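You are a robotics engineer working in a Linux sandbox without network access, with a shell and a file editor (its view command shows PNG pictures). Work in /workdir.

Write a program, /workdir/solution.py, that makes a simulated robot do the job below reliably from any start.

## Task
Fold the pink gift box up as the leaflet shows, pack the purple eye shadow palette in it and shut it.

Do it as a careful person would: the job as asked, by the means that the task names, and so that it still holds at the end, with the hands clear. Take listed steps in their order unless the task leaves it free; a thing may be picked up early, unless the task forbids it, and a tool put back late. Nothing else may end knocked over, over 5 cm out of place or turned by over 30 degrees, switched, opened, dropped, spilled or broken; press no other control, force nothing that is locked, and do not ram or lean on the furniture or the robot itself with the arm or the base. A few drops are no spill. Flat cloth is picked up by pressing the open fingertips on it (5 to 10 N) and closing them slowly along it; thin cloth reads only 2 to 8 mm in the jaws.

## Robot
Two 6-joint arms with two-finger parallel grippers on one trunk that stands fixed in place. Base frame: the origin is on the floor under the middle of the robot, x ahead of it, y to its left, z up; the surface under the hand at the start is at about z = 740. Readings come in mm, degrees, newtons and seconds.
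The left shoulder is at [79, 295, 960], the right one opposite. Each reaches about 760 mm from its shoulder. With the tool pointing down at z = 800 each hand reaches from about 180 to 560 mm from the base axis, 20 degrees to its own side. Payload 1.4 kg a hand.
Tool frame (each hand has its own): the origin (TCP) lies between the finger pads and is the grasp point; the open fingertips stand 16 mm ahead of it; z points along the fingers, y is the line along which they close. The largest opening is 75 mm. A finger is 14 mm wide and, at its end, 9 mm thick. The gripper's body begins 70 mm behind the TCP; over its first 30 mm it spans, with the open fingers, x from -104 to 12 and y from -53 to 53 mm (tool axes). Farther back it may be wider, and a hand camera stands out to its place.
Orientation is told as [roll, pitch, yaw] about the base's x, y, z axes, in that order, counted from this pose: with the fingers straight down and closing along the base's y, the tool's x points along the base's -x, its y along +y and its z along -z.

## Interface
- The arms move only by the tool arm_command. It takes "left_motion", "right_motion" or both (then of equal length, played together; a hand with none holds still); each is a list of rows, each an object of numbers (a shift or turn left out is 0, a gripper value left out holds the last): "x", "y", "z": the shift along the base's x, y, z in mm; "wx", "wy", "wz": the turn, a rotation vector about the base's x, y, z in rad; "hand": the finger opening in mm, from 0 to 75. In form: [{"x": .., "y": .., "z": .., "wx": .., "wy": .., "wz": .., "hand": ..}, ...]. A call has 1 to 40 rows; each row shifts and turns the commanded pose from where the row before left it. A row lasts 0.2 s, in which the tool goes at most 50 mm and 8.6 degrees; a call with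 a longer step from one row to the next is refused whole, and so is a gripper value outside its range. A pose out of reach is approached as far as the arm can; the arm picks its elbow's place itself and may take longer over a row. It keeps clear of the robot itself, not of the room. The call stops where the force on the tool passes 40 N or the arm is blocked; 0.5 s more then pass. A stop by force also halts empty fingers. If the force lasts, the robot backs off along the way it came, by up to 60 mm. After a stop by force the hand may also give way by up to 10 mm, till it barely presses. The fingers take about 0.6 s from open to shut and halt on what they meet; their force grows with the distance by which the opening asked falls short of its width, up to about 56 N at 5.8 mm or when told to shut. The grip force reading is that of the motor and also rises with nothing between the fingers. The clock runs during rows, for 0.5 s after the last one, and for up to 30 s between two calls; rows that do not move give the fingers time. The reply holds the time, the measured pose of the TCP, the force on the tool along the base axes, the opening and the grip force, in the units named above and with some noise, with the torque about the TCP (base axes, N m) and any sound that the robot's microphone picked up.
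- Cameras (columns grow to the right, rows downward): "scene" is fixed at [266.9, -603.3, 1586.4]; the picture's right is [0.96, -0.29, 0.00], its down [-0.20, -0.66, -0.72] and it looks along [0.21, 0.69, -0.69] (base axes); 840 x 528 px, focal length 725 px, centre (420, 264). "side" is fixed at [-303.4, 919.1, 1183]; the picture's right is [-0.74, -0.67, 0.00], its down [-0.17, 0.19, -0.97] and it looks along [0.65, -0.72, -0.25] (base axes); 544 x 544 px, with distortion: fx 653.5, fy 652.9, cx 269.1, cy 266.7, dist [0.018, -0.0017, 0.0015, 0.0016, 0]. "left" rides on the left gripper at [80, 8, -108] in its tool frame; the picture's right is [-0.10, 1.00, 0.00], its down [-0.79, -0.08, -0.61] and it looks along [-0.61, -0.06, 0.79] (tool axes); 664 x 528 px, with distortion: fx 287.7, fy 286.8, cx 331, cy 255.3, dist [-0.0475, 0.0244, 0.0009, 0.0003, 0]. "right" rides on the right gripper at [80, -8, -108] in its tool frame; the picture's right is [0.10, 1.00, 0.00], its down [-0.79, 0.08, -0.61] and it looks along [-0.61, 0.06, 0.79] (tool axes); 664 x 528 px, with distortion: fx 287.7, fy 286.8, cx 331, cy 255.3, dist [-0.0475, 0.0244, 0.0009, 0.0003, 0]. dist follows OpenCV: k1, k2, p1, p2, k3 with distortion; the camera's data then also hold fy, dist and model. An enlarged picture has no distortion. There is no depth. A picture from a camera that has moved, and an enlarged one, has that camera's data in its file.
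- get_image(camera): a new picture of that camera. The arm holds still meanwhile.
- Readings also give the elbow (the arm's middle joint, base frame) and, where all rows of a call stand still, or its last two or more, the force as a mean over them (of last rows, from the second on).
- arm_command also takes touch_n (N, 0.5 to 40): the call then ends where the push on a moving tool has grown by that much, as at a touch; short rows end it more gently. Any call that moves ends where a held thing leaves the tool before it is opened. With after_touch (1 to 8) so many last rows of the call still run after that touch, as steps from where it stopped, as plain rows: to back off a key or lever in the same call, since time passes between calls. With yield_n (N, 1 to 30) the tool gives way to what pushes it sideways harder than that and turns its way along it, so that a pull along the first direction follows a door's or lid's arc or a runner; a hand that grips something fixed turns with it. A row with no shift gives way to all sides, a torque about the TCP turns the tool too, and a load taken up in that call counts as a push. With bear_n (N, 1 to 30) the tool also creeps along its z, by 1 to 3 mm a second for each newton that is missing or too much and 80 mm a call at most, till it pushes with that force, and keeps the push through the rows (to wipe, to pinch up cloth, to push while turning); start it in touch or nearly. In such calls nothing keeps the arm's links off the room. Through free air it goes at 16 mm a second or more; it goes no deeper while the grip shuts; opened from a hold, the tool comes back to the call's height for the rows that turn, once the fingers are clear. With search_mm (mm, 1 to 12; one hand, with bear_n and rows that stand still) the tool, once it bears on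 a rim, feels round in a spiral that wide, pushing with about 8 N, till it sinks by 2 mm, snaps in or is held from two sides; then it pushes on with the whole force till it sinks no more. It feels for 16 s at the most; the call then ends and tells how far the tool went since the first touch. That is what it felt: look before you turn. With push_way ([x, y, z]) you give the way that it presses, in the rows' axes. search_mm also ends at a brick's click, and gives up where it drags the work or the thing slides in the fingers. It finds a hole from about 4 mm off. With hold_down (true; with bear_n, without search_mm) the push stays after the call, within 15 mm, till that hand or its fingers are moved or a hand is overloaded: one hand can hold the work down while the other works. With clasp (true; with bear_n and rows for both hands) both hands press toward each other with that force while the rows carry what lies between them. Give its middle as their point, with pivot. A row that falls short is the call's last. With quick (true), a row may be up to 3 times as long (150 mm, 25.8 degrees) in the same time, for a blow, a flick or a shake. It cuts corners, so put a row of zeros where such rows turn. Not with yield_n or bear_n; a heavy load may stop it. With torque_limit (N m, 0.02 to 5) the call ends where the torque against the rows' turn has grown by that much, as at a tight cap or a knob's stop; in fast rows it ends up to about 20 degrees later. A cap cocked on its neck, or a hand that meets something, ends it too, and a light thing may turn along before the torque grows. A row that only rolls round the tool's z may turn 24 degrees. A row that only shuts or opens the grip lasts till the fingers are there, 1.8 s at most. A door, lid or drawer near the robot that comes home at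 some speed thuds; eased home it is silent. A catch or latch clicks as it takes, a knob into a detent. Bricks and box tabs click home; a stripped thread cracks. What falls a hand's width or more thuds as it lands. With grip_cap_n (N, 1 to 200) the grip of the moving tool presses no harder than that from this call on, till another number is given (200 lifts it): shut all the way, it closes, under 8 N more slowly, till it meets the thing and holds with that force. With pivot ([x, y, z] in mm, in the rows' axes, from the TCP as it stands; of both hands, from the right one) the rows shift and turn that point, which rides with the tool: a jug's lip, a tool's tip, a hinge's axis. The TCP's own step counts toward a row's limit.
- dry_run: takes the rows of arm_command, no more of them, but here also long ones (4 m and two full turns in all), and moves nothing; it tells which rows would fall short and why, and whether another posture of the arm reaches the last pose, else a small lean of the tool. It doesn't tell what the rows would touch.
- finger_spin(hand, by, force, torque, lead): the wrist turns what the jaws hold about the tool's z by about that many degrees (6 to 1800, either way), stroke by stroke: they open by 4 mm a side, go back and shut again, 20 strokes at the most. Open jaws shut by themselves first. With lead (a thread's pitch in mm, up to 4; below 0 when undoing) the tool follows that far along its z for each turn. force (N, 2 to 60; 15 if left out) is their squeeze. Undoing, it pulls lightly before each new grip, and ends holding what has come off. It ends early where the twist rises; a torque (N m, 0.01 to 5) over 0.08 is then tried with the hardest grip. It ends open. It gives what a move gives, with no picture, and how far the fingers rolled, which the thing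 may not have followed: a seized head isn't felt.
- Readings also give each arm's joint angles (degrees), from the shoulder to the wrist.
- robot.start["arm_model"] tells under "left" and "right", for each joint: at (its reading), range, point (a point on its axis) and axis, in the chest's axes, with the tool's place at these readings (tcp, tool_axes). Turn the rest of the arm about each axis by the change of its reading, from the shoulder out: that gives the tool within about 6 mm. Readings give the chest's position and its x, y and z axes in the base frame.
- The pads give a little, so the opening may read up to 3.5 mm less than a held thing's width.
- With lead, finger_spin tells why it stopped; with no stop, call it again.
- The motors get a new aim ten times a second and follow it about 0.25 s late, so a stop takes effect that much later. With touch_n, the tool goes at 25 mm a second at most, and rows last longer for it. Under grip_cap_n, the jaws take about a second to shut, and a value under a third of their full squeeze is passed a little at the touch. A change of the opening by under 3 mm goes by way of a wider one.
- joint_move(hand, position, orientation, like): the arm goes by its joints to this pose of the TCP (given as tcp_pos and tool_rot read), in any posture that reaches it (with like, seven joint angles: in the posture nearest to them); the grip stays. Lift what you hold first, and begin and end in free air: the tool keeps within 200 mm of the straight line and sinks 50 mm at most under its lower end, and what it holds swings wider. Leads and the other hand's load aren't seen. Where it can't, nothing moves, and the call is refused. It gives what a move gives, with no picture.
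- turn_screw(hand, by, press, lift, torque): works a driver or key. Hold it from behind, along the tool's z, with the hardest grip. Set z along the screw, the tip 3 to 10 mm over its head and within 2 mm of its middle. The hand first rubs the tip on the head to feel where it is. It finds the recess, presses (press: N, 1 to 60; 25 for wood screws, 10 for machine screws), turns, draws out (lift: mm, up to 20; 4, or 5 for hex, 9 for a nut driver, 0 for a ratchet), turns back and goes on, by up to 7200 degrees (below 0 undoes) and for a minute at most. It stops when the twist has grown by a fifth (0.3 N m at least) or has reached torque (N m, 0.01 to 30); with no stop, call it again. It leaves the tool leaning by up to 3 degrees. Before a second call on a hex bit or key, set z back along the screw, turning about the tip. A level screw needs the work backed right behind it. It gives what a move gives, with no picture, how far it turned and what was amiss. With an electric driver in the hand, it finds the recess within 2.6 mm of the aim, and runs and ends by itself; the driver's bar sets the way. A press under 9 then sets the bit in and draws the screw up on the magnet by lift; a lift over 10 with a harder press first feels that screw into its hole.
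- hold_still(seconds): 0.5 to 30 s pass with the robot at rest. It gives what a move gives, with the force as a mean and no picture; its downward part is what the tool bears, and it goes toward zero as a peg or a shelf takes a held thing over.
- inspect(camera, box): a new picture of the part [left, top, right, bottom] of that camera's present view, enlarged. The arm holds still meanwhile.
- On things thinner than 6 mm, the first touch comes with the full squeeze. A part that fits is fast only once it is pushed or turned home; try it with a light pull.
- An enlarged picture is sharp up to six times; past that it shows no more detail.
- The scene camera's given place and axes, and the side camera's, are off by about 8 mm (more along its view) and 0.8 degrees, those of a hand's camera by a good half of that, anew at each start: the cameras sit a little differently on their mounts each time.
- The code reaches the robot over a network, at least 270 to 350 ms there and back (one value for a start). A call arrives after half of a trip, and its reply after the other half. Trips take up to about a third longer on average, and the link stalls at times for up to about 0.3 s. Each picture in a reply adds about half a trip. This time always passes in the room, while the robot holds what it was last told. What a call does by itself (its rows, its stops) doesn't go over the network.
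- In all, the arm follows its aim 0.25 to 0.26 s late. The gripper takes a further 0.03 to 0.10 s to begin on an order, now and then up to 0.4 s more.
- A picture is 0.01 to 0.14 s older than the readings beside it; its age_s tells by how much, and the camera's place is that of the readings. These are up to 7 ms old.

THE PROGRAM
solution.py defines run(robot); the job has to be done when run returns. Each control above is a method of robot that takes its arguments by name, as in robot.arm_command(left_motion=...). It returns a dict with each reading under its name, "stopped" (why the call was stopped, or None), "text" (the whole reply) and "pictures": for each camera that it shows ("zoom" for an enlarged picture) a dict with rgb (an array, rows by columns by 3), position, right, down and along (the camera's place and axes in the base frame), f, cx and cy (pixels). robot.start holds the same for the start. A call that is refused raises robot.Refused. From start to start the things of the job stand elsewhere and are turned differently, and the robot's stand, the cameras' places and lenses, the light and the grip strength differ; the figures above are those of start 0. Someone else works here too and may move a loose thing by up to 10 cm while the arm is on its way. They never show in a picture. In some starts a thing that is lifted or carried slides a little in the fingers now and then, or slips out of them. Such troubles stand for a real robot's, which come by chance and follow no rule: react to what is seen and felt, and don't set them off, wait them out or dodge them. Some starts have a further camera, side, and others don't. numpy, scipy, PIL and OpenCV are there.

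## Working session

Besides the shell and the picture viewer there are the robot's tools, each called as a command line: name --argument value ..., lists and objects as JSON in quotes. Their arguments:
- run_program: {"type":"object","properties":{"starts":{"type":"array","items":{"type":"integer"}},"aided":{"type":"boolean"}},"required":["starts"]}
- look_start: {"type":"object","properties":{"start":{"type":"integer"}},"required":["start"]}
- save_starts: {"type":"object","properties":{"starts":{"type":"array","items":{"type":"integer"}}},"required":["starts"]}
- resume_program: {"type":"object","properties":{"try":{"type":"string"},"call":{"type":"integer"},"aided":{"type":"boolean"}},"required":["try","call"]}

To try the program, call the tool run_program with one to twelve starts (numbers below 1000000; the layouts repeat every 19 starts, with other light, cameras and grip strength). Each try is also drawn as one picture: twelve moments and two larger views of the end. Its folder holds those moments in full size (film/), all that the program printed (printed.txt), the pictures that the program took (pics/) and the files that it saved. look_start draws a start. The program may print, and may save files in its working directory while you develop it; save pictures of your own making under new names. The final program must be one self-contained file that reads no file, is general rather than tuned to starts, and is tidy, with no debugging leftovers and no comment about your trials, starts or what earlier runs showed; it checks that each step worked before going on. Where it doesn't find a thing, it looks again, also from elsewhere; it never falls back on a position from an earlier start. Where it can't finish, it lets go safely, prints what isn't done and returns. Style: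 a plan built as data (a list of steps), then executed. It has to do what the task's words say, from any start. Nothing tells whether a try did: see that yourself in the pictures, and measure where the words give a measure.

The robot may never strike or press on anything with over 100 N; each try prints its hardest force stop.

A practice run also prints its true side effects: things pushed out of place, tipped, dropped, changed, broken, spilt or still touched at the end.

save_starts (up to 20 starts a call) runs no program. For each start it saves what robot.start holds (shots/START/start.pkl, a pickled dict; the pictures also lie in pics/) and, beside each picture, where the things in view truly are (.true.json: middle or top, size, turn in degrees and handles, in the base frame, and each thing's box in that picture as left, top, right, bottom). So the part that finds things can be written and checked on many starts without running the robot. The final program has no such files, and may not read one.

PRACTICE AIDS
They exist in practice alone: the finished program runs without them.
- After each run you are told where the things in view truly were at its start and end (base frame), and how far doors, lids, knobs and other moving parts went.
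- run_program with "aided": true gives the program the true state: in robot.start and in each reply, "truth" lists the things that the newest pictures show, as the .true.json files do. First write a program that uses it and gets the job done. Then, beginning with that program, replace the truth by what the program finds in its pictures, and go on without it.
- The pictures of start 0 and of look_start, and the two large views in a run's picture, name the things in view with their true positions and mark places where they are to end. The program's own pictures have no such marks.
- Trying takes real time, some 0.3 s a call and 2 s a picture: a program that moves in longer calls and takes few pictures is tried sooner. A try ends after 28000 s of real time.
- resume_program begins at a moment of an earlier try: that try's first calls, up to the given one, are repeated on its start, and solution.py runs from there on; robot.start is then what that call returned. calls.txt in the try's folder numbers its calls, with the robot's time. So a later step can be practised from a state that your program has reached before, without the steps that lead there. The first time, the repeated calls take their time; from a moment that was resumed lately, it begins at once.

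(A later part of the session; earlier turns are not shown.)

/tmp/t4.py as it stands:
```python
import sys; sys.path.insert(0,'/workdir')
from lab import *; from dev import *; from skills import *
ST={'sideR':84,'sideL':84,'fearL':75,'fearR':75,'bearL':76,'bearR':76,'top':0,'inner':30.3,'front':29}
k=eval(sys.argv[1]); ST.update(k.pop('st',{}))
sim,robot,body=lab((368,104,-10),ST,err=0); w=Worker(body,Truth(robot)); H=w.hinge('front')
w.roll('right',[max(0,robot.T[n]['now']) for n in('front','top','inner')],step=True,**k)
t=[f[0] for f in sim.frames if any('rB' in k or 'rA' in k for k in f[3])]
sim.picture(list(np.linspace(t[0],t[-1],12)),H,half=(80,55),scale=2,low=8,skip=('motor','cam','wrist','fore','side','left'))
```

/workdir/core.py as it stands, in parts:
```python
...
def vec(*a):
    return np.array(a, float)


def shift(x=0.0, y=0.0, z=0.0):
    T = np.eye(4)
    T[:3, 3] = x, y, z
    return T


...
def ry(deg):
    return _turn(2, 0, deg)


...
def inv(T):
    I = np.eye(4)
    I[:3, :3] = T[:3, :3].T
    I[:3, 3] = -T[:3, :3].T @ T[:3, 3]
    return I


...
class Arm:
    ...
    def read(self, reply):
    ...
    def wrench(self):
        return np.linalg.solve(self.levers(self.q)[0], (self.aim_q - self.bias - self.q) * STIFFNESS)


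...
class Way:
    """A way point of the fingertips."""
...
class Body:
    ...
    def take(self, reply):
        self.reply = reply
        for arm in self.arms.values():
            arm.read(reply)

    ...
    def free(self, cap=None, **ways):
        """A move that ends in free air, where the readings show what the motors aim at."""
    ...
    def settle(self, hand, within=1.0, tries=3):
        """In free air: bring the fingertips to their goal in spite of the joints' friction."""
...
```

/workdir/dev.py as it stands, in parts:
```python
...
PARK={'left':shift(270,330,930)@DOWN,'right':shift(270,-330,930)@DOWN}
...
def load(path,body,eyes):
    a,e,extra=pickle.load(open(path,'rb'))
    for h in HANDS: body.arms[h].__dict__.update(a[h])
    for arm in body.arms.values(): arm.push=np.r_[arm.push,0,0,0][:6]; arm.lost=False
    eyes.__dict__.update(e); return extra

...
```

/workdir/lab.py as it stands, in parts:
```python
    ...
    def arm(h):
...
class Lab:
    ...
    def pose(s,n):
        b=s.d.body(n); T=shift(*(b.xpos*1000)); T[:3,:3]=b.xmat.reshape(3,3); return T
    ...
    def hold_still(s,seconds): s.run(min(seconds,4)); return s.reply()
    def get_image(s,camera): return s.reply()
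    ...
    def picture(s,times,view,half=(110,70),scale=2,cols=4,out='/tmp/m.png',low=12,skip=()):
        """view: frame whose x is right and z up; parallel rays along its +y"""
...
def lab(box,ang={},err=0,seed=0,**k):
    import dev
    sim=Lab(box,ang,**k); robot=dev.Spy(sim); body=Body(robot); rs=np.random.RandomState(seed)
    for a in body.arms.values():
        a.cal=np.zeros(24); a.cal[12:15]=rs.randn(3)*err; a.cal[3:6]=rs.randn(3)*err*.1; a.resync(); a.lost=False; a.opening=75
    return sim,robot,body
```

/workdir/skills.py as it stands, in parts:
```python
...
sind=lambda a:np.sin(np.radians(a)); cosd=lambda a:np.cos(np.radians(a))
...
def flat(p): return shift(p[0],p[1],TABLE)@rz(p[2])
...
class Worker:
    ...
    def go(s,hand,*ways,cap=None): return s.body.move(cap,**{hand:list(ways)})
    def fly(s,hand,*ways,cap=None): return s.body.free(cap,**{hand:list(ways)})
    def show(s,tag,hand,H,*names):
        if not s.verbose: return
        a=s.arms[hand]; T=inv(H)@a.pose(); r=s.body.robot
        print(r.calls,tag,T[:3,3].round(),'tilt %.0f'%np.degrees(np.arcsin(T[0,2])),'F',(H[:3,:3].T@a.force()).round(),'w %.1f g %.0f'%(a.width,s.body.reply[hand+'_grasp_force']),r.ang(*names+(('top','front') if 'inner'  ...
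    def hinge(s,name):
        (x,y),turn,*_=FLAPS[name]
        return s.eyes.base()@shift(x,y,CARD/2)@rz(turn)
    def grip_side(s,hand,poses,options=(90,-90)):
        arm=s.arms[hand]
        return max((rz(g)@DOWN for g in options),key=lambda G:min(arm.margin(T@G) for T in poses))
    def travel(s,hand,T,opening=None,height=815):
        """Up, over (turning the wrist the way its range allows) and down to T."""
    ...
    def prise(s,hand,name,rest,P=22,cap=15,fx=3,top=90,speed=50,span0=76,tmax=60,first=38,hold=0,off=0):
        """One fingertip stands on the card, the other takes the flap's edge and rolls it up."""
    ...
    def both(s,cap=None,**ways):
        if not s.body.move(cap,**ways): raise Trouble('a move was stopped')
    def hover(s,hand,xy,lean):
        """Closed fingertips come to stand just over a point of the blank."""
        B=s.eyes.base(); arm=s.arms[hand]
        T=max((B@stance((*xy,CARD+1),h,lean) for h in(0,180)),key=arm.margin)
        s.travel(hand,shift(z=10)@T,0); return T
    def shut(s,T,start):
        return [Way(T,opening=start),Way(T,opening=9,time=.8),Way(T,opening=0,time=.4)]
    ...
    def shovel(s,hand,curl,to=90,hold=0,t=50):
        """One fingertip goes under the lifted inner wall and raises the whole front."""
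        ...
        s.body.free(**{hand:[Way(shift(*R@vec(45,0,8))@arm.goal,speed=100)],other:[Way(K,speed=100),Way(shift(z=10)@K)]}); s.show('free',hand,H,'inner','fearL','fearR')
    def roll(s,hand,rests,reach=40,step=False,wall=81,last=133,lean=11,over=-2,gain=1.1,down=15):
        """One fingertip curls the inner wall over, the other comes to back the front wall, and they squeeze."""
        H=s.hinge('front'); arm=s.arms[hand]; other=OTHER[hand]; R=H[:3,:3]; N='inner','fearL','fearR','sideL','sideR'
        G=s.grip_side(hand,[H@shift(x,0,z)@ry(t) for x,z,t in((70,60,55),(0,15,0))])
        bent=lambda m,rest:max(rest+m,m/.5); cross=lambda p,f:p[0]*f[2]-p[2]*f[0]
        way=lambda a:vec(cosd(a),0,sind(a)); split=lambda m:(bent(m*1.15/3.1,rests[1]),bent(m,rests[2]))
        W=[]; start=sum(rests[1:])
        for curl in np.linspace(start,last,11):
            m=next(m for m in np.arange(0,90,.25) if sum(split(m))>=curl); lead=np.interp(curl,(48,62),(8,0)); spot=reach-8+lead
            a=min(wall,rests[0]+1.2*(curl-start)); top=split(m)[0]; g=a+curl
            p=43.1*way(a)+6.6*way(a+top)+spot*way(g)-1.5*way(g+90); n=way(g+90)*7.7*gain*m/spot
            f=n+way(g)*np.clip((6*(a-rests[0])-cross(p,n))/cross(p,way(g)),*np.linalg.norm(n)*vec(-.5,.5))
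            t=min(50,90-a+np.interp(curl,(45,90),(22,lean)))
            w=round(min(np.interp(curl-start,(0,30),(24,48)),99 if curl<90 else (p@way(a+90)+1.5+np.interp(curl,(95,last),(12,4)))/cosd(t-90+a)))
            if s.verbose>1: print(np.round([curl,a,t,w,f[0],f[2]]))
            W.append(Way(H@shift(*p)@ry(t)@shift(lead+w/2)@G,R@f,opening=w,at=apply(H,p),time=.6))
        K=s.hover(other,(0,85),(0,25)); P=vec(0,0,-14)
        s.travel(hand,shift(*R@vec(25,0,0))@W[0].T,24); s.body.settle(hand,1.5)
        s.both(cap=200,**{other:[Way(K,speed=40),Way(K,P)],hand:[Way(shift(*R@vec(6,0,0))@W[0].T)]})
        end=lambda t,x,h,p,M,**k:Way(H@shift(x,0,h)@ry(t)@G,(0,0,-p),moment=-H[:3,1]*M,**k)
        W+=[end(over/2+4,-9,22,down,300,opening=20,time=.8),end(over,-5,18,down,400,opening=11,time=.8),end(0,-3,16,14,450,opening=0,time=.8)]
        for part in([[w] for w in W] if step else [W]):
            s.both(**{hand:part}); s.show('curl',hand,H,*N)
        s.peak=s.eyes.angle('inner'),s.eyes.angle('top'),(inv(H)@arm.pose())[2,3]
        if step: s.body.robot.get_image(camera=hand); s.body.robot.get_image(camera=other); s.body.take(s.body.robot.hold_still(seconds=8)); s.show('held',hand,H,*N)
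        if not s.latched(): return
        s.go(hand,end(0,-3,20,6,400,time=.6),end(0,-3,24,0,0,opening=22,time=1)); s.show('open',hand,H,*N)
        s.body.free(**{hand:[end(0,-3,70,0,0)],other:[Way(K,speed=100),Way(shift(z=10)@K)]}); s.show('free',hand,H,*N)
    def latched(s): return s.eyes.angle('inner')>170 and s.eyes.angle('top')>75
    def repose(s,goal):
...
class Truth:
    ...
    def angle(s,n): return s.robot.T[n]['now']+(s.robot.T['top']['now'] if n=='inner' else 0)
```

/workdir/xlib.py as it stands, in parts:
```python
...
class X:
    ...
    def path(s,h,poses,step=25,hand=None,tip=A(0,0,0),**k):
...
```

View /workdir/start0/pics/000_scene.png

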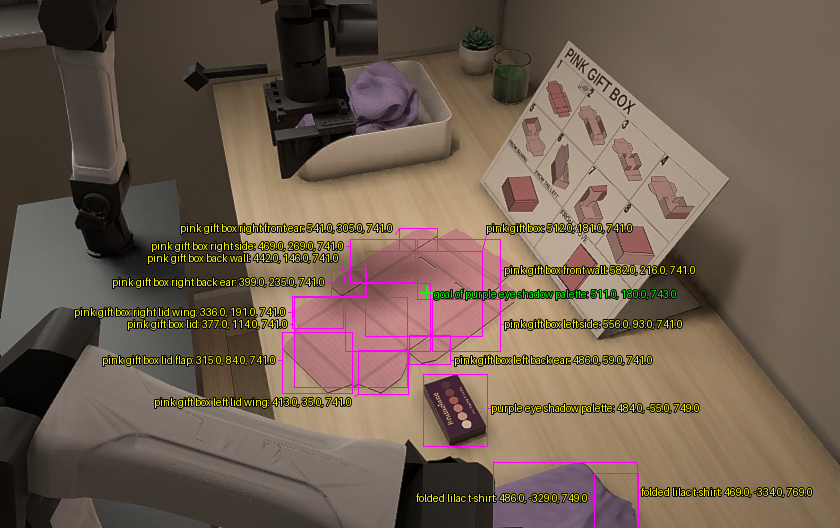

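```bash
cd /workdir
python3 - <<'E'
import re
s=open('skills.py').read()
new='''    def nip(s,hand,front,curl,wall=42,to=138,hold=6,deep=0,M=290,step=False):
        """Pinch the inner wall together with the narrow top strip, and bend the strip's own crease."""
        H=s.hinge('front'); R=H[:3,:3]; arm=s.arms[hand]; way=lambda a:vec(cosd(a),0,sind(a)); N='inner','fearL','fearR'
        G=s.grip_side(hand,[H@shift(30,0,30)@ry(90-d) for d in(65,to)])@shift(12)
        pin=lambda a,d,r=0:H@shift(*43.1*way(a))@ry(90-d)@shift(z=r-deep)@G
        def turn(a,d,m,**k):
            down=max(4,(m-6*(a-front))/(43.1*cosd(a)+4*sind(a)))
            return Way(pin(a,d),R@vec(.1*down,0,-down),moment=-H[:3,1]*m,**k)
        d=front+curl
        s.travel(hand,pin(front,d,56),30); s.go(hand,Way(pin(front,d,20))); s.body.settle(hand)
        s.go(hand,*s.shut(pin(front,d),30),cap=200); s.show('pinch',hand,H,*N)
        W=[turn(front+(wall-front)*u,d+(to-d)*u,M,speed=70) for u in np.linspace(.15,1,6)]
        for part in([[w] for w in W] if step else [W]): s.go(hand,*part); s.show('bent',hand,H,*N)
        s.peak=s.eyes.angle('inner'),s.eyes.angle('top')
        if hold: s.body.take(s.body.robot.hold_still(seconds=hold))
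        d=front+.58*(to-wall)+8
        s.go(hand,Way(pin(front,d),(0,0,-2),speed=70),Way(pin(front,d),opening=26,time=.6)); s.fly(hand,Way(pin(front,d+6,56),speed=100)); s.show('free',hand,H,*N)
    def latched'''
s=s.replace("    def latched",new,1); open('skills.py','w').write(s)
E
cat > /tmp/t7.py <<'E'
import sys; sys.path.insert(0,'/workdir')
from lab import *; from dev import *; from skills import *
ST={'sideR':80,'sideL':80,'fearL':78,'fearR':78,'bearL':76,'bearR':76,'top':1.5,'inner':24,'front':52}
k=eval(sys.argv[1]); ST.update(k.pop('st',{}))
sim,robot,body=lab((368,104,-12),ST,err=0); w=Worker(body,Truth(robot)); H=w.hinge('front')
w.nip('left',robot.T['front']['now'],w.eyes.angle('inner'),step=True,**k)
t=[f[0] for f in sim.frames if any('lB' in k or 'lA' in k for k in f[3])]
sim.picture(list(np.linspace(t[0],t[-1]+1,8)),H,half=(80,55),scale=2,low=8,skip=('motor','cam','wrist','fore','side','right'))
E
python3 /tmp/t7.py "{}"
```

```text
4 pinch [ 18. -13.  39.] tilt -15 F [ 1. -0. -3.] w 3.2 g 56 inner=4.3 fL=81.6 fR=81.6 top=6.9 front=64.7 [368. 104. -12.]
5 bent [ 24. -13.  36.] tilt -4 F [  3.   0. -11.] w 4.4 g 56 inner=17.9 fL=79.9 fR=79.9 top=13.0 front=57.1 [368. 104. -12.]
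6 bent [ 24. -13.  37.] tilt 6 F [  3.   0. -11.] w 4.8 g 56 inner=23.4 fL=80.1 fR=80.1 top=17.3 front=58.2 [368. 103. -13.]
7 bent [ 30. -13.  33.] tilt 17 F [ 2.  0. -9.] w 4.4 g 56 inner=21.0 fL=78.2 fR=78.2 top=40.6 front=48.4 [368. 103. -12.]
8 bent [ 32. -13.  32.] tilt 28 F [ 1.  0. -8.] w 4.3 g 56 inner=21.6 fL=78.0 fR=78.0 top=53.7 front=46.0 [368. 103. -12.]
9 bent [ 34. -13.  31.] tilt 38 F [ 1.  0. -9.] w 4.1 g 56 inner=20.7 fL=78.0 fR=78.0 top=67.3 front=46.0 [367. 101. -12.]
10 bent [ 35. -13.  33.] tilt 49 F [ 1.  0. -9.] w 4.0 g 56 inner=21.6 fL=78.0 fR=78.0 top=74.7 front=46.2 [367.  99. -12.]
13 free [ -3. -10.  83.] tilt 31 F [ 0. -0. -0.] w 26.0 g 0 inner=24.0 fL=78.4 fR=78.4 top=42.7 front=51.8 [366.  95. -12.]
```

View /tmp/m.png

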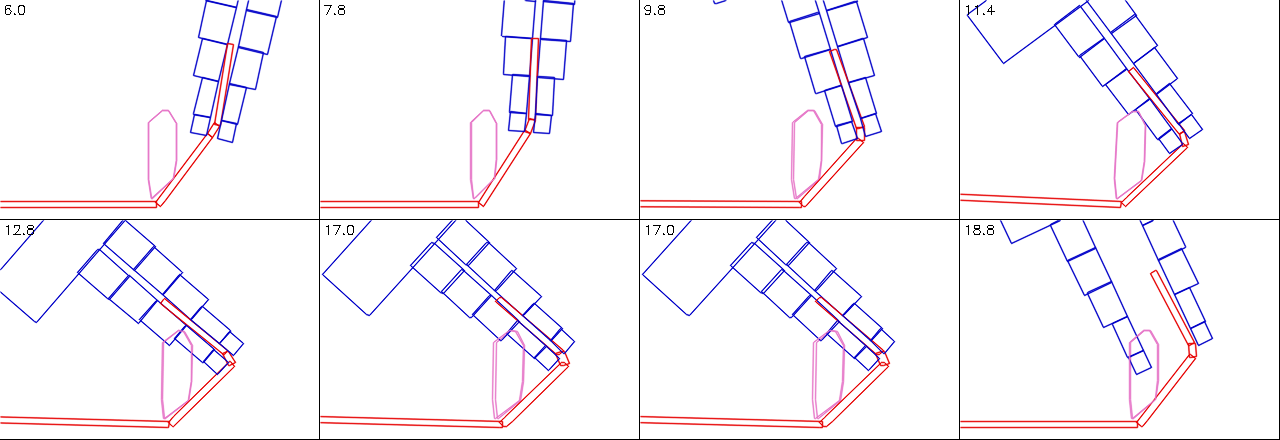

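```bash
cd /workdir; python3 /tmp/t7.py "dict(wall=28,M=330,to=140)" | tail -3;  python3 /tmp/t4.py "dict(st=dict(top=45,inner=24,front=52))"
```

```text
   NOTE 10 ['HIT lbody-sideR 1.7']
10 bent [ 35. -12.  29.] tilt 51 F [  5.   1. -13.] w 3.8 g 56 inner=27.1 fL=78.0 fR=73.6 top=79.3 front=37.2 [368. 102. -11.]
13 free [-11. -11.  76.] tilt 41 F [ 0. -0.  0.] w 26.0 g 0 inner=24.2 fL=78.4 fR=78.4 top=45.7 front=51.8 [370. 101. -12.]
5 curl [20. -1. 59.] tilt -50 F [-1.  0. -1.] w 24.0 g 0 inner=24.2 fL=79.1 fR=79.1 sL=81.1 sR=81.1 top=45.4 front=51.5 
6 curl [ 9. -0. 57.] tilt -46 F [-1. -0. -2.] w 29.0 g 0 inner=26.6 fL=80.4 fR=80.4 sL=80.5 sR=80.5 top=50.1 front=57.3 
7 curl [ 2. -0. 58.] tilt -37 F [-2.  0. -5.] w 34.0 g 0 inner=27.4 fL=81.5 fR=81.5 sL=80.2 sR=80.2 top=53.8 front=61.8 
8 curl [ 1.  0. 55.] tilt -27 F [-4. -0. -7.] w 39.0 g 0 inner=27.1 fL=80.8 fR=80.8 sL=80.7 sR=80.7 top=55.9 front=58.3 
9 curl [ 7. -7. 23.] tilt -15 F [-0.  0.  0.] w 44.0 g 0 inner=24.0 fL=79.3 fR=79.3 sL=81.6 sR=81.6 top=45.1 front=51.0 
10 curl [16. -8. 15.] tilt -14 F [-0.  0. -1.] w 48.0 g 0 inner=23.9 fL=79.1 fR=79.1 sL=81.8 sR=81.8 top=44.8 front=49.8 
11 curl [19. -9. 10.] tilt -13 F [ 0.  0. -2.] w 48.0 g 0 inner=23.7 fL=78.6 fR=78.6 sL=82.2 sR=82.2 top=44.4 front=47.2 
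12 curl [19. -8.  7.] tilt -13 F [ 1. -0. -2.] w 48.1 g 1 inner=23.8 fL=78.6 fR=78.5 sL=82.2 sR=82.2 top=44.7 front=47.0 
13 curl [16. -8.  6.] tilt -14 F [ 1. -0. -3.] w 43.1 g 1 inner=23.9 fL=78.6 fR=78.2 sL=82.3 sR=81.9 top=44.7 front=46.4 
14 curl [15. -8.  5.] tilt -14 F [ 2.  0. -5.] w 40.1 g 1 inner=23.9 fL=78.5 fR=77.8 sL=82.5 sR=81.7 top=44.8 front=45.9 
15 curl [14. -8.  5.] tilt -14 F [ 2.  0. -6.] w 36.1 g 1 inner=24.0 fL=78.4 fR=77.3 sL=82.7 sR=81.6 top=45.0 front=45.0 
16 curl [11. -7.  5.] tilt 2 F [  0.  -0. -11.] w 20.9 g 8 inner=18.4 fL=82.3 fR=81.6 sL=80.8 sR=79.3 top=35.2 front=63.7 
17 curl [ 6. -6.  6.] tilt 5 F [  1.   0. -12.] w 12.5 g 15 inner=8.5 fL=86.0 fR=86.0 sL=80.3 sR=80.0 top=19.6 front=80.1 
18 curl [-1. -6.  6.] tilt 1 F [  2.   1. -10.] w 5.7 g 56 inner=2.7 fL=89.7 fR=89.4 sL=80.8 sR=79.9 top=2.2 front=90.1 
21 held [-1. -6.  5.] tilt 1 F [  2.   1. -10.] w 5.7 g 56 inner=2.6 fL=89.7 fR=89.4 sL=81.6 sR=80.2 top=2.3 front=90.1 [369. 104. -10.]
```

View /tmp/m.png

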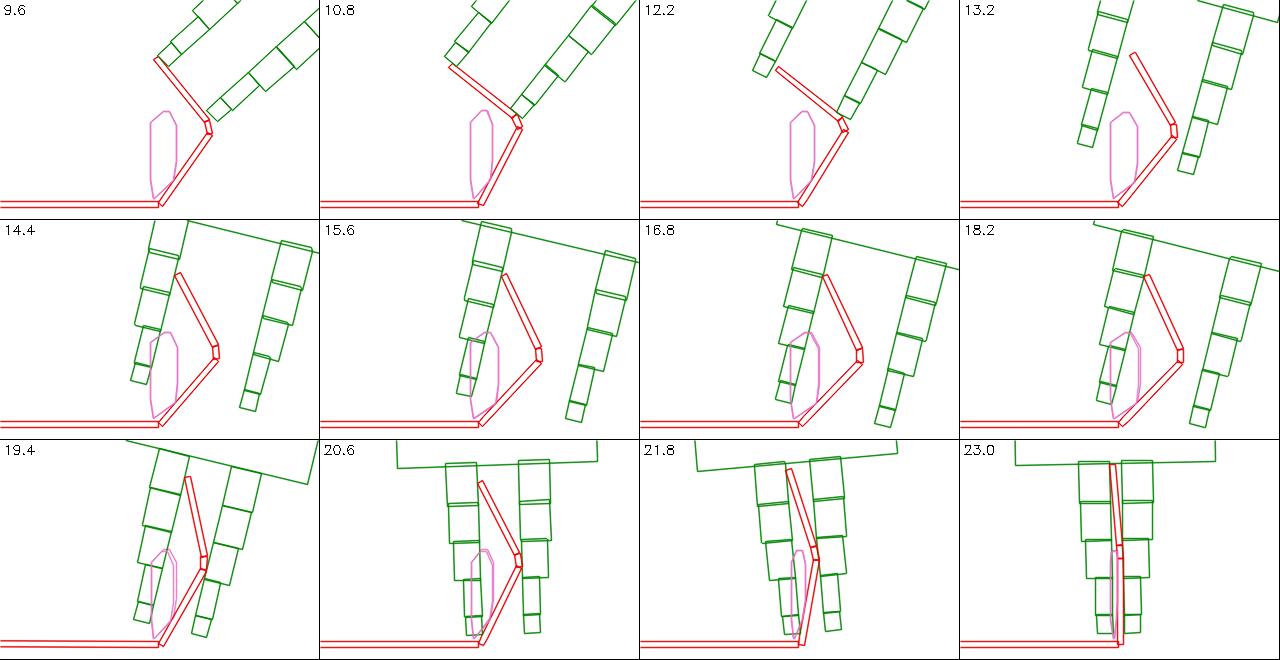

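```bash
cd /workdir; python3 - <<'E'
s=open('skills.py').read()
new='''    def roll(s,hand,rests,spot=28,h=28,wall=88,last=135,lean=4,down=12,step=False,gain=1.0,tight=8):
        """One fingertip raises the front wall, the other curls the inner wall over, and they close on both."""
        H=s.hinge('front'); arm=s.arms[hand]; other=OTHER[hand]; R=H[:3,:3]; N='inner','fearL','fearR','sideL','sideR'
        G=s.grip_side(hand,[H@shift(x,0,z)@ry(t) for x,z,t in((50,50,52),(0,15,0))])
        way=lambda a:vec(cosd(a),0,sind(a)); cross=lambda p,f:p[0]*f[2]-p[2]*f[0]; start=sum(rests[1:])
        def hold(a,curl,t=None,w=None,**k):
            u=min(1,(curl-start)/50); top=rests[1]+u*.6*rests[1]; g=a+curl
            A=43.1*way(a)+6.6*way(a+top)+spot*way(g)-1.5*way(g+90); B=h*way(a)-1.5*way(a+90); d=A-B
            if t is None:
                t=max(lean,np.degrees(np.arctan2(d[2],-d[0]))); w=(d@way(a+90))/cosd(t-90+a); B=A-w*way(180-t)
            fA=way(g+90)*u*230*gain/spot; fB=way(a+90)*max(0,6*gain*(a-rests[0])-cross(A,fA))/(B@way(a))
            if s.verbose>1: print(np.round([a,curl,t,w,B@way(a),*fA[::2],*fB[::2]]))
            return Way(H@shift(*B)@ry(t)@shift(-w/2)@G,np.r_[R@(fA+fB),R@np.cross(way(180-t)*w/2,fA-fB)],opening=round(w),**k)
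        W=[hold(a,start,52,40,time=.6) for a in np.linspace(rests[0]+12,wall,4)]+[hold(wall,c,time=.5) for c in np.linspace(start+8,last,7)]
        K=s.hover(other,(0,85),(0,25)); P=vec(0,0,-18); T=hold(rests[0],start,52,40).T
        s.travel(hand,shift(*R@vec(30,0,12))@T,40); s.body.settle(hand,1.5)
        s.both(cap=200,**{other:[Way(K,speed=40),Way(K,P)],hand:[Way(shift(*R@vec(14,0,4))@T)]})
        end=lambda t,x,h,p,M,**k:Way(H@shift(x,0,h)@ry(t)@G,(0,0,-p),moment=-H[:3,1]*M,**k)
        W+=[end(2,-8,19,down*.6,220,opening=20,time=.6),end(0,-5,16,down*.8,220,opening=13,time=.6),end(0,-3,14,down,220,opening=tight,time=.8)]
        for part in([[w] for w in W] if step else [W]):
            s.both(**{hand:part,other:[Way(K,P-w.push[:3]*vec(.4,.4,0),time=w.time) for w in part]}); s.show('curl',hand,H,*N)
        s.peak=s.eyes.angle('inner'),s.eyes.angle('top'),(inv(H)@arm.pose())[2,3]
        if not s.latched(): return
        s.go(hand,end(0,-3,16,4,100,time=.6),end(0,-3,18,0,0,opening=22,time=1)); s.show('open',hand,H,*N)
        s.body.free(**{hand:[end(0,-3,70,0,0)],other:[Way(K,speed=100),Way(shift(z=10)@K)]}); s.show('free',hand,H,*N)
'''
i=s.index("    def roll("); j=s.index("    def nip(")
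s=s[:i]+new+s[j:]; open('skills.py','w').write(s)
E
sed -i 's/H=w.hinge(.front.)$/H=w.hinge("front"); w.verbose=k.pop("v",1)/' /tmp/t4.py
python3 /tmp/t4.py "dict(v=2,st=dict(top=43,inner=24,front=52,sideL=80,sideR=80))"
```

```text
[64. 67. 52. 40. 28. -0. -0. -2.  1.]
[72. 67. 52. 40. 28. -0. -0. -4.  1.]
[80. 67. 52. 40. 28. -0. -0. -6.  1.]
[88. 67. 52. 40. 28. -0. -0. -8.  0.]
[88. 75. 43. 43. 28. -0. -1. -6.  0.]
[88. 85. 36. 41. 28. -0. -3. -4.  0.]
[88. 95. 29. 39. 28.  0. -5. -3.  0.]
[ 88. 105.  22.  37.  28.   1.  -6.  -3.   0.]
[ 88. 115.  14.  34.  28.   3.  -7.  -4.   0.]
[ 88. 125.   7.  32.  28.   4.  -7.  -6.   0.]
[ 88. 135.   4.  29.  26.   6.  -6.  -8.   0.]
[52. 67. 52. 40. 28. -0. -0. -0.  0.]
5 curl [-2.  0. 48.] tilt -54 F [-4.  0. -1.] w 40.1 g 1 inner=25.9 fL=83.3 fR=83.3 sL=76.8 sR=76.8 top=46.0 front=72.8 [368. 105. -10.]
6 curl [-6.  0. 51.] tilt -54 F [-5.  0. -1.] w 40.1 g 1 inner=24.0 fL=85.2 fR=85.2 sL=77.0 sR=77.0 top=42.9 front=79.3 [368. 105. -10.]
7 curl [-11.   0.  54.] tilt -54 F [-7.  0. -1.] w 40.1 g 1 inner=23.7 fL=91.9 fR=91.9 sL=78.1 sR=78.1 top=41.0 front=85.6 [368. 106. -10.]
8 curl [-15.   0.  56.] tilt -54 F [-9.  0. -2.] w 40.2 g 2 inner=23.4 fL=100.7 fR=100.7 sL=79.0 sR=79.0 top=39.8 front=92.2 [369. 106. -10.]
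9 curl [-15.   1.  48.] tilt -43 F [-7.  0. -2.] w 43.2 g 2 inner=24.0 fL=95.0 fR=95.0 sL=79.8 sR=79.8 top=41.9 front=88.8 [369. 106. -10.]
10 curl [-16.   1.  44.] tilt -36 F [-5. -0. -5.] w 43.1 g 1 inner=30.1 fL=93.1 fR=93.1 sL=81.0 sR=81.0 top=48.5 front=86.9 [369. 106. -10.]
11 curl [-17.   1.  39.] tilt -29 F [-3. -0. -5.] w 39.0 g 0 inner=35.8 fL=96.2 fR=96.2 sL=83.0 sR=83.0 top=55.7 front=89.0 [369. 106. -10.]
12 curl [-16.   1.  34.] tilt -22 F [-1. -0. -6.] w 39.0 g 0 inner=39.1 fL=93.7 fR=93.7 sL=85.7 sR=85.7 top=64.4 front=88.7 [369. 106. -10.]
13 curl [-16.   1.  32.] tilt -14 F [-0. -0. -7.] w 34.1 g 1 inner=44.2 fL=92.6 fR=92.6 sL=87.2 sR=87.2 top=70.8 front=88.7 [369. 106. -10.]
14 curl [-17.   1.  31.] tilt -8 F [-0. -0. -7.] w 34.1 g 1 inner=45.5 fL=94.5 fR=94.5 sL=87.6 sR=87.6 top=71.4 front=90.6 [369. 106. -10.]
15 curl [-14.   1.  30.] tilt -5 F [-3. -0. -7.] w 29.7 g 7 inner=53.5 fL=90.8 fR=90.8 sL=87.9 sR=87.9 top=74.2 front=87.9 [368. 106. -10.]
16 curl [-9.  1. 28.] tilt -3 F [  0.  -0. -11.] w 20.8 g 8 inner=69.9 fL=88.9 fR=88.9 sL=88.4 sR=88.4 top=76.4 front=87.3 [368. 106. -10.]
17 curl [-7.  1. 26.] tilt -1 F [  0.  -0. -13.] w 13.9 g 9 inner=86.7 fL=89.7 fR=89.7 sL=89.0 sR=89.0 top=79.7 front=89.0 [368. 106. -10.]
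   NOTE 18 ['click']
18 curl [-5.  1. 23.] tilt -0 F [  0.   0. -16.] w 9.5 g 15 inner=90.0 fL=89.6 fR=89.6 sL=89.8 sR=89.8 top=90.0 front=89.9 [368. 106. -10.]
19 open [-2. -0. 17.] tilt 0 F [0. 0. 2.] w 22.0 g 0 inner=89.9 fL=89.6 fR=89.6 sL=89.8 sR=89.8 top=89.9 front=90.0 [368. 106. -10.]
20 free [-4.  1. 71.] tilt -0 F [0. 0. 1.] w 22.0 g 0 inner=89.9 fL=89.6 fR=89.6 sL=89.8 sR=89.8 top=89.9 front=90.0 [368. 106. -10.]
```

View /tmp/m.png

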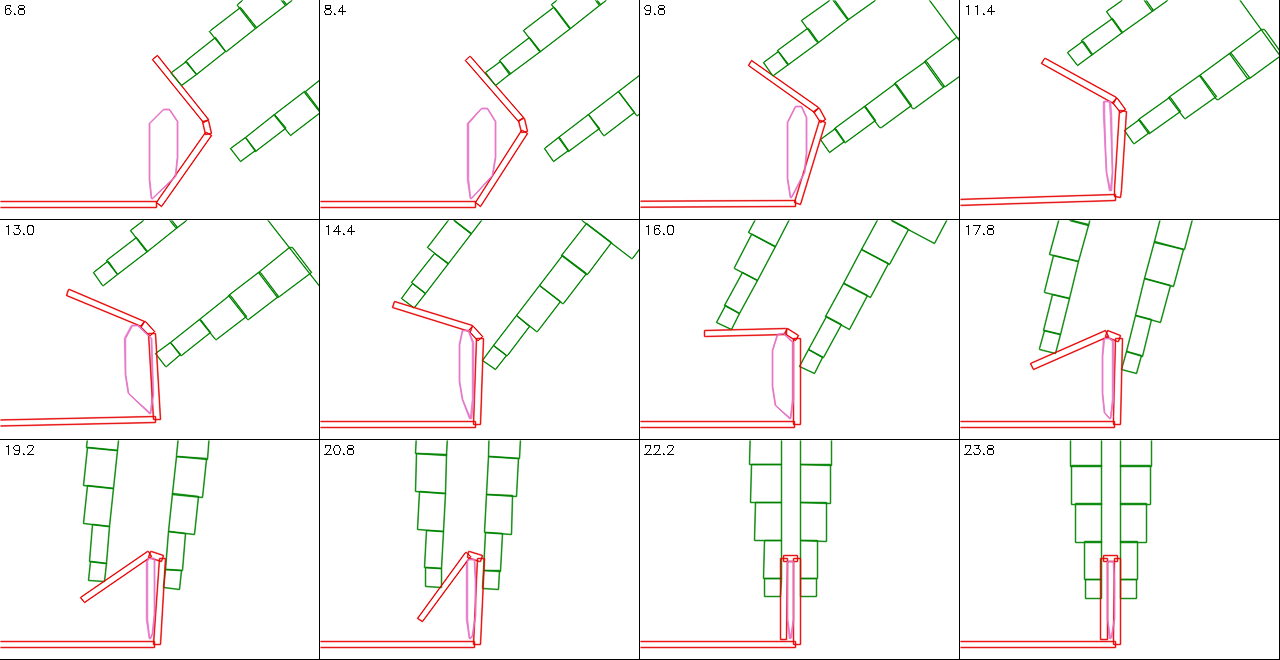

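```bash
cd /workdir; cat runs/032_start7/printed.txt | cut -c1-170 | head -24
```

```text
sideL=83.1 sideR=84.9 fearL=-7.6 fearR=-11.2 bearL=-7.9 bearR=-11.2
grip 53.3
158 [364.  94. -12.] sideL=86.6 sideR=86.7 fearL=75.6 fearR=74.4 bearL=77.9 bearR=76.9
161 shut [15. -0. -0.] tilt -2 F [ -1.   1. -21.] w 63.3 g 9 inner=0.3 top=0.3 front=-0.0 [364.  92. -12.]
162 roll [13.  1. 12.] tilt 17 F [ -2.   1. -16.] w 60.9 g 10 inner=14.5 top=14.7 front=-0.1 [364.  92. -12.]
163 held [13.  1. 12.] tilt 17 F [ -2.   1. -16.] w 61.0 g 10 inner=14.5 top=14.7 front=-0.1 [364.  92. -12.]
165 free [19. -1. 56.] tilt 0 F [ 0. -0. -0.] w 75.2 g 0 inner=0.0 top=0.2 front=0.0 [364.  96. -11.]
170 shut [15. -2.  0.] tilt -2 F [ -1.   1. -21.] w 63.4 g 12 inner=0.1 top=0.5 front=-0.0 [364.  94. -11.]
171 roll [14. -1. 12.] tilt 18 F [ -2.   1. -17.] w 60.7 g 12 inner=15.1 top=14.8 front=-0.0 [364.  94. -11.]
172 held [14. -1. 12.] tilt 18 F [ -2.   1. -17.] w 60.4 g 10 inner=15.1 top=14.8 front=-0.0 [364.  94. -11.]
174 free [20.  1. 56.] tilt 0 F [ 0. -0. -1.] w 74.4 g 0 inner=2.0 top=0.2 front=-0.0 [366.  99. -11.]
179 shut [16. -2.  0.] tilt -2 F [ -1.   1. -22.] w 65.1 g 7 inner=1.9 top=0.4 front=-0.0 [365.  96. -11.]
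180 roll [14. -1. 12.] tilt 17 F [ -2.   1. -17.] w 61.5 g 11 inner=17.5 top=13.9 front=-0.0 [365.  96. -11.]
181 held [14. -1. 12.] tilt 17 F [ -2.   1. -17.] w 61.2 g 10 inner=17.6 top=13.9 front=-0.0 [365.  96. -11.]
183 free [21. -2. 55.] tilt -0 F [-0.  0.  0.] w 75.1 g 0 inner=4.5 top=0.1 front=0.0 [367. 102. -10.]
189 up [-48.   0. 104.] tilt -54 F [-1.  0. -1.] w 54.3 g 0 inner=52.3 fL=86.8 fR=86.7 top=12.2 front=79.0 [367. 104. -10.]
192 free [75. -0. 74.] tilt -50 F [ 2. -0.  2.] w 54.3 g 0 inner=30.3 fL=76.0 fR=74.6 top=3.7 front=29.0 [368. 104. -10.]
SHOVELLED 193
198 curl [74.  0. 43.] tilt -50 F [0. 0. 0.] w 24.3 g 0 inner=30.3 fL=75.9 fR=74.5 sL=79.2 sR=78.3 top=3.7 front=29.0 
199 curl [54.  1. 54.] tilt -50 F [0. 0. 0.] w 32.4 g 0 inner=31.9 fL=76.4 fR=75.3 sL=78.9 sR=77.7 top=4.7 front=46.3 
200 curl [35.  1. 55.] tilt -50 F [-1. -0. -2.] w 40.2 g 1 inner=44.6 fL=79.0 fR=78.3 sL=77.5 sR=76.3 top=8.4 front=55.5 
201 curl [16.  0. 51.] tilt -43 F [-0. -0. -3.] w 48.5 g 1 inner=55.9 fL=83.1 fR=82.7 sL=77.2 sR=76.1 top=12.0 front=67.7 
202 curl [-2.  0. 50.] tilt -29 F [ 1. -0. -3.] w 48.6 g 2 inner=60.8 fL=88.1 fR=88.0 sL=77.2 sR=76.1 top=13.9 front=84.8 
203 curl [-6.  0. 44.] tilt -22 F [ 1. -0. -6.] w 48.6 g 0 inner=76.8 fL=89.0 fR=89.0 sL=77.2 sR=76.4 top=13.9 front=87.8 
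```

```bash
cd /workdir; echo "032_start7 158" > resume.txt; cat > solution.py <<'E'
import sys; sys.path.insert(0,'/workdir')
from dev import *
@session
def run(robot,body,eyes):
  tr=Truth(robot,eyes.off,-3.5); w=Worker(body,tr)
  park=lambda h:w.travel(h,PARK[h]); see=lambda:robot.get_image(camera='scene')
  see(); A=lambda:[max(0,robot.T[n]['now']) for n in('front','top','inner')]
  for _ in range(3):
    w.prise('left','inner',max(0,tr.angle('inner')),span0=73,tmax=27,first=48,top=52,hold=2,speed=30); park('left'); see()
    if tr.angle('inner')>11: break
  w.shovel('right',tr.angle('inner'),hold=6); park('right'); park('left'); see(); print('SHOVELLED',robot.calls)
  w.nip('left',A()[0],A()[1]+A()[2],step=True,wall=38,M=310); park('left'); see(); print('NIPPED',robot.calls)
  w.roll('right',A(),step=True,wall=85)
E
```

```text
(no output)
```

resume_program --try "032_start7" --call 158 --aided true

```text
start 7: the program ran to its end; ended at 590 s after 47 calls; force stops 0; side effects: gift box front is still touched; gift box back is still touched; gift box right back ear is still touched; picture: runs/033_start7/film.png
truly, at the start (base frame, mm): pink gift box middle [373.0, 186.0, 741.0], turned -96.0 degrees; purple eye shadow palette middle [352.0, -36.0, 749.0], turned 166.0 degrees; pink gift box inside top [374.0, 186.0, 743.0], turned -96.0 degrees; pink gift box right front ear middle [283.0, 97.0, 741.0], turned to -0.0 degrees (shut 90.0, open 0.0); pink gift box right side middle [363.0, 88.0, 741.0], turned to -0.0 degrees (shut 90.0, open 0.0); pink gift box left front ear middle [303.0, 292.0, 741.0], turned to -0.0 degrees (shut 90.0, open 0.0); pink gift box front wall middle [295.0, 194.0, 741.0], turned to -0.0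 degrees (shut 90.0, open 0.0); pink gift box wall top middle [270.0, 197.0, 741.0], turned to -0.0 degrees (shut 90.0, open 0.0); pink gift box left side middle [383.0, 284.0, 741.0], turned to -0.0 degrees (shut 90.0, open 0.0); pink gift box inner wall middle [246.0, 199.0, 741.0], turned to 0.0 degrees (shut 90.0, open 0.0); pink gift box right back ear middle [440.0, 81.0, 741.0], turned to 0.0 degrees (shut 90.0, open 0.0); pink gift box left back ear middle [460.0, 275.0, 741.0], turned to 0.0 degrees (shut 90.0, open 0.0); pink gift box back wall middle [451.0, 178.0, 741.0], turned to -0.0 degrees (shut 90.0, open 0.0); pink gift box right lid wing middle [517.0, 83.0, 741.0], turned to 0.0 degrees (shut 90.0, open 0.0); pink gift box left lid wing middle [535.0, 257.0, 741.0], turned to 0.0 degrees (shut 90.0, open 0.0); folded lilac t-shirt middle [369.0, -284.0, 769.0], turned -89.0 degrees
truly, at the end (base frame, mm): pink gift box middle [381.0, 128.0, 742.0], turned -19.0 degrees; purple eye shadow palette middle [521.0, -88.0, 756.0], turned 137.0 degrees; pink gift box inside top [382.0, 129.0, 743.0], turned -19.0 degrees; pink gift box inner wall middle [353.0, 45.0, 805.0], turned to 4.8 degrees (shut 90.0, open 0.0); pink gift box back wall middle [406.0, 202.0, 742.0], turned to 0.2 degrees (shut 90.0, open 0.0); pink gift box wall top middle [355.0, 51.0, 782.0], turned to 12.7 degrees (shut 90.0, open 0.0); pink gift box front wall middle [359.0, 63.0, 760.0], turned to 57.2 degrees (shut 90.0, open 0.0); pink gift box left back ear middle [345.0, 203.0, 768.0], turned to 76.0 degrees (shut 90.0, open 0.0); pink gift box right back ear middle [456.0, 164.0, 769.0], turned to 77.8 degrees (shut 90.0, open 0.0); pink gift box left front ear middle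 [310.0, 91.0, 769.0], turned to 78.9 degrees (shut 90.0, open 0.0); pink gift box right front ear middle [416.0, 54.0, 770.0], turned to 77.7 degrees (shut 90.0, open 0.0); pink gift box lid middle [430.0, 271.0, 742.0], turned to 0.1 degrees (shut 90.0, open 0.0); pink gift box left side middle [304.0, 154.0, 763.0], turned to 76.1 degrees (shut 90.0, open 0.0); pink gift box right side middle [459.0, 102.0, 763.0], turned to 74.2 degrees (shut 90.0, open 0.0); pink gift box left lid wing middle [348.0, 302.0, 742.0], turned to 0.1 degrees (shut 90.0, open 0.0); pink gift box right lid wing middle [513.0, 245.0, 742.0], turned to 0.2 degrees (shut 90.0, open 0.0)
truly, parts that move: pink gift box right front ear turns from 90 (shut) to 0 (open) degrees: -0 at the start, -24.7 to 126.5 on the way, 77.7 at the end; pink gift box right side turns from 90 (shut) to 0 (open) degrees: -0 at the start, -0 to 144.8 on the way, 74.2 at the end; pink gift box left front ear turns from 90 (shut) to 0 (open) degrees: -0 at the start, -19.8 to 131.1 on the way, 78.9 at the end; pink gift box front wall turns from 90 (shut) to 0 (open) degrees: -0 at the start, -3.6 to 93.8 on the way, 57.2 at the end; pink gift box wall top turns from 90 (shut) to 0 (open) degrees: -0 at the start, -0.4 to 48.4 on the way, 12.7 at the end; pink gift box left side turns from 90 (shut) to 0 (open) degrees: -0 at the start, -0 to 145.1 on the way, 76.1 at the end; pink gift box inner wall turns from 90 (shut) to 0 (open) degrees: 0 at the start, -0.9 to 31.1 on the way, 4.8 at the end; pink gift box right back ear turns from 90 (shut) to 0 (open) degrees: 0 at the start, -24.6 to 130.8 on the way, 77.8 at the end
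162 shut [15.  1.  0.] tilt -2 F [ -1.   1. -21.] w 63.1 g 12 inner=0.5 top=0.8 front=-0.0 [360.  87. -13.]
163 roll [12.  1. 18.] tilt 27 F [ -4.   1. -15.] w 52.9 g 10 inner=31.1 top=14.3 front=-0.1 [360.  87. -13.]
164 held [16.  0. 16.] tilt 29 F [ -5.   1. -15.] w 43.6 g 10 inner=31.1 top=9.4 front=3.0 [363.  89. -14.]
166 free [18. -1. 55.] tilt -0 F [ 0. -0.  0.] w 75.1 g 0 inner=12.2 top=2.0 front=-0.0 [370.  96. -17.]
175 up [-47.   4. 103.] tilt -54 F [-3. -0. -2.] w 53.6 g 0 inner=28.4 fL=99.5 fR=97.4 top=14.6 front=92.0 [370.  96. -17.]
178 free [73. -2. 79.] tilt -50 F [3. 0. 3.] w 53.6 g 0 inner=14.5 fL=79.1 fR=77.4 top=4.0 front=51.8 [370.  96. -17.]
SHOVELLED 181
187 pinch [ 20. -13.  37.] tilt -21 F [ 1. -0. -2.] w 2.2 g 51 inner=0.6 fL=81.9 fR=80.8 top=5.5 front=62.5 [369.  94. -17.]
188 bent [ 20. -14.  37.] tilt -11 F [  4.   1. -12.] w 2.2 g 51 inner=0.3 fL=83.4 fR=82.5 top=11.3 front=67.4 [369.  92. -17.]
189 bent [ 14. -15.  39.] tilt -1 F [  5.   1. -13.] w 2.2 g 51 inner=0.3 fL=86.0 fR=85.5 top=12.3 front=76.7 [369.  92. -17.]
190 bent [  9. -15.  39.] tilt 9 F [  7.   1. -15.] w 2.5 g 51 inner=0.1 fL=88.6 fR=88.4 top=13.2 front=86.1 [369.  92. -17.]
191 bent [ 14. -15.  39.] tilt 22 F [  8.   1. -15.] w 3.1 g 51 inner=0.1 fL=105.8 fR=103.1 top=18.9 front=93.3 [366.  84. -16.]
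192 bent [ 22. -12.  40.] tilt 35 F [  9.   2. -16.] w 3.7 g 51 inner=0.1 fL=107.7 fR=104.3 top=33.4 front=93.6 [364.  76. -15.]
193 bent [ 31. -11.  40.] tilt 49 F [  6.   1. -14.] w 4.6 g 51 inner=0.1 fL=108.7 fR=106.0 top=47.9 front=93.7 [363.  67. -15.]
196 free [ -6. -13.  80.] tilt 34 F [0. 0. 0.] w 26.3 g 0 inner=8.7 fL=77.9 fR=77.5 top=26.1 front=53.8 [375. 113. -18.]
NIPPED 198
204 curl [-3. -1. 52.] tilt -54 F [-4.  0. -1.] w 40.0 g 3 inner=-0.9 fL=85.0 fR=84.5 sL=76.1 sR=74.2 top=8.9 front=74.9 
   NOTE 205 ['stopped in row 3 (right hand): the held thing left the tool; the commanded pose is now the measured one']
TROUBLE a move was stopped
```

```bash
cd /workdir; cat > /tmp/w.py <<'E'
import sys; sys.path.insert(0,'/workdir')
from dev import *
run,hand=sys.argv[1:3]; S=pickle.load(open('runs/%s/states.pkl'%run,'rb')); L=pickle.load(open('runs/%s/log.pkl'%run,'rb'))
for c in range(int(sys.argv[3]),int(sys.argv[4])+1):
    a,e,T=pickle.loads(S[c]); arm=Arm.__new__(Arm); arm.__dict__.update(a[hand]); b=T['box']
    H=flat(vec(*b['centre'][:2],b['yaw'])+e['off'])@shift(0,-56.6,1.5-3.5)@rz(-90); P=inv(H)@arm.pose(); W=arm.wrench(); R=H[:3,:3].T; F,M=R@W[:3],R@W[3:]*1000
    f=T['front']['now']; C=43.1*vec(cosd(f),0,sind(f)); p=P[:3,3]; my=lambda o:-(M+np.cross(p-o,F))[1]
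    d=f+T['top']['now']+T['inner']['now']
    print(c,'tip',p.round(1),'dir %.0f card %.0f'%(np.degrees(np.arctan2(-P[2,2],-P[0,2])),d),'beyond %.1f side %.1f'%((C-p)@vec(cosd(d),0,sind(d)),(C-p)@vec(-sind(d),0,cosd(d))),'F',F.round(1),'Mfront %.0f Mtop %.0f'%(my(0*C),my(C)),[T[n]['now'] for n in('front','top','inner')],'z',b['centre'][2],L[c][1][hand+'_ft_force'] if c in L else '')
E
python3 /tmp/w.py 033_start7 left 185 196
```

```text
185 tip [ 33.2 -13.1  51.4] dir 70 card 70 beyond -18.7 side 0.2 F [ 2.8  3.9 -0.3] Mfront -739612 Mtop -739508 [51.8, 4.0, 14.5] z 741.0 [-1.0, 0.3, 0.7]
186 tip [ 31.9 -12.6  51.3] dir 70 card 70 beyond -18.1 side -0.9 F [6.2 8.9 0.7] Mfront -1566698 Mtop -1566506 [51.8, 4.0, 14.5] z 741.0 [0.2, -0.8, -0.5]
187 tip [ 17.5 -12.9  37. ] dir 69 card 69 beyond 2.0 side -1.8 F [ 1.1  1.7 -1.8] Mfront -94834 Mtop -94757 [62.5, 5.5, 0.6] z 741.0 [-1.2, 1.6, 2.1]
188 tip [ 15.8 -14.3  37.2] dir 79 card 79 beyond 2.6 side -0.2 F [  1.3   0.8 -11.8] Mfront 640891 Mtop 641138 [67.4, 11.3, 0.3] z 741.0 [2.5, 0.2, 11.7]
189 tip [ 10.2 -14.7  38.6] dir 89 card 89 beyond 3.3 side 0.4 F [  3.2   1.7 -14. ] Mfront 497351 Mtop 497623 [76.7, 12.3, 0.3] z 741.0 [3.2, 0.3, 13.0]
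190 tip [  5.  -14.7  39.1] dir 99 card 99 beyond 4.2 side 1.4 F [  4.2  -0.3 -17. ] Mfront 825346 Mtop 825577 [86.1, 13.2, 0.1] z 741.0 [-3.2, 5.9, 15.1]
191 tip [  0.7 -15.1  39.2] dir 112 card 112 beyond 4.8 side 1.4 F [  6.5   1.8 -19.1] Mfront 691699 Mtop 691932 [93.3, 18.9, 0.1] z 741.0 [1.8, 4.8, 17.7]
192 tip [  0.4 -13.9  39.8] dir 125 card 127 beyond 4.4 side 0.5 F [  7.   -2.6 -20.8] Mfront 1106888 Mtop 1107134 [93.6, 33.4, 0.1] z 741.0 [-3.0, 6.3, 16.6]
193 tip [  0.7 -14.7  40.3] dir 139 card 142 beyond 4.4 side -0.0 F [  5.3   4.6 -19.5] Mfront 915839 Mtop 916015 [93.7, 47.9, 0.1] z 741.0 [1.1, 5.6, 18.2]
194 tip [ -0.  -14.8  40.3] dir 139 card 142 beyond 3.9 side -0.3 F [  5.2   5.  -19.5] Mfront 906754 Mtop 906921 [93.8, 48.4, -0.3] z 741.0 [-0.1, 4.8, 17.7]
195 tip [ 24.8 -11.6  38.6] dir 118 card 100 beyond 0.7 side 5.2 F [ 1.3  2.7 -1.3] Mfront -193128 Mtop -193055 [63.0, 27.9, 8.9] z 742.0 [-1.7, -0.2, 1.3]
196 tip [ 11.7 -11.6  80.1] dir 124 card 89 beyond -45.0 side -14.9 F [ 0.6 -1.1  1.4] Mfront -196571 Mtop -196584 [53.8, 26.1, 8.7] z 742.0 [0.3, -0.6, -1.8]
```

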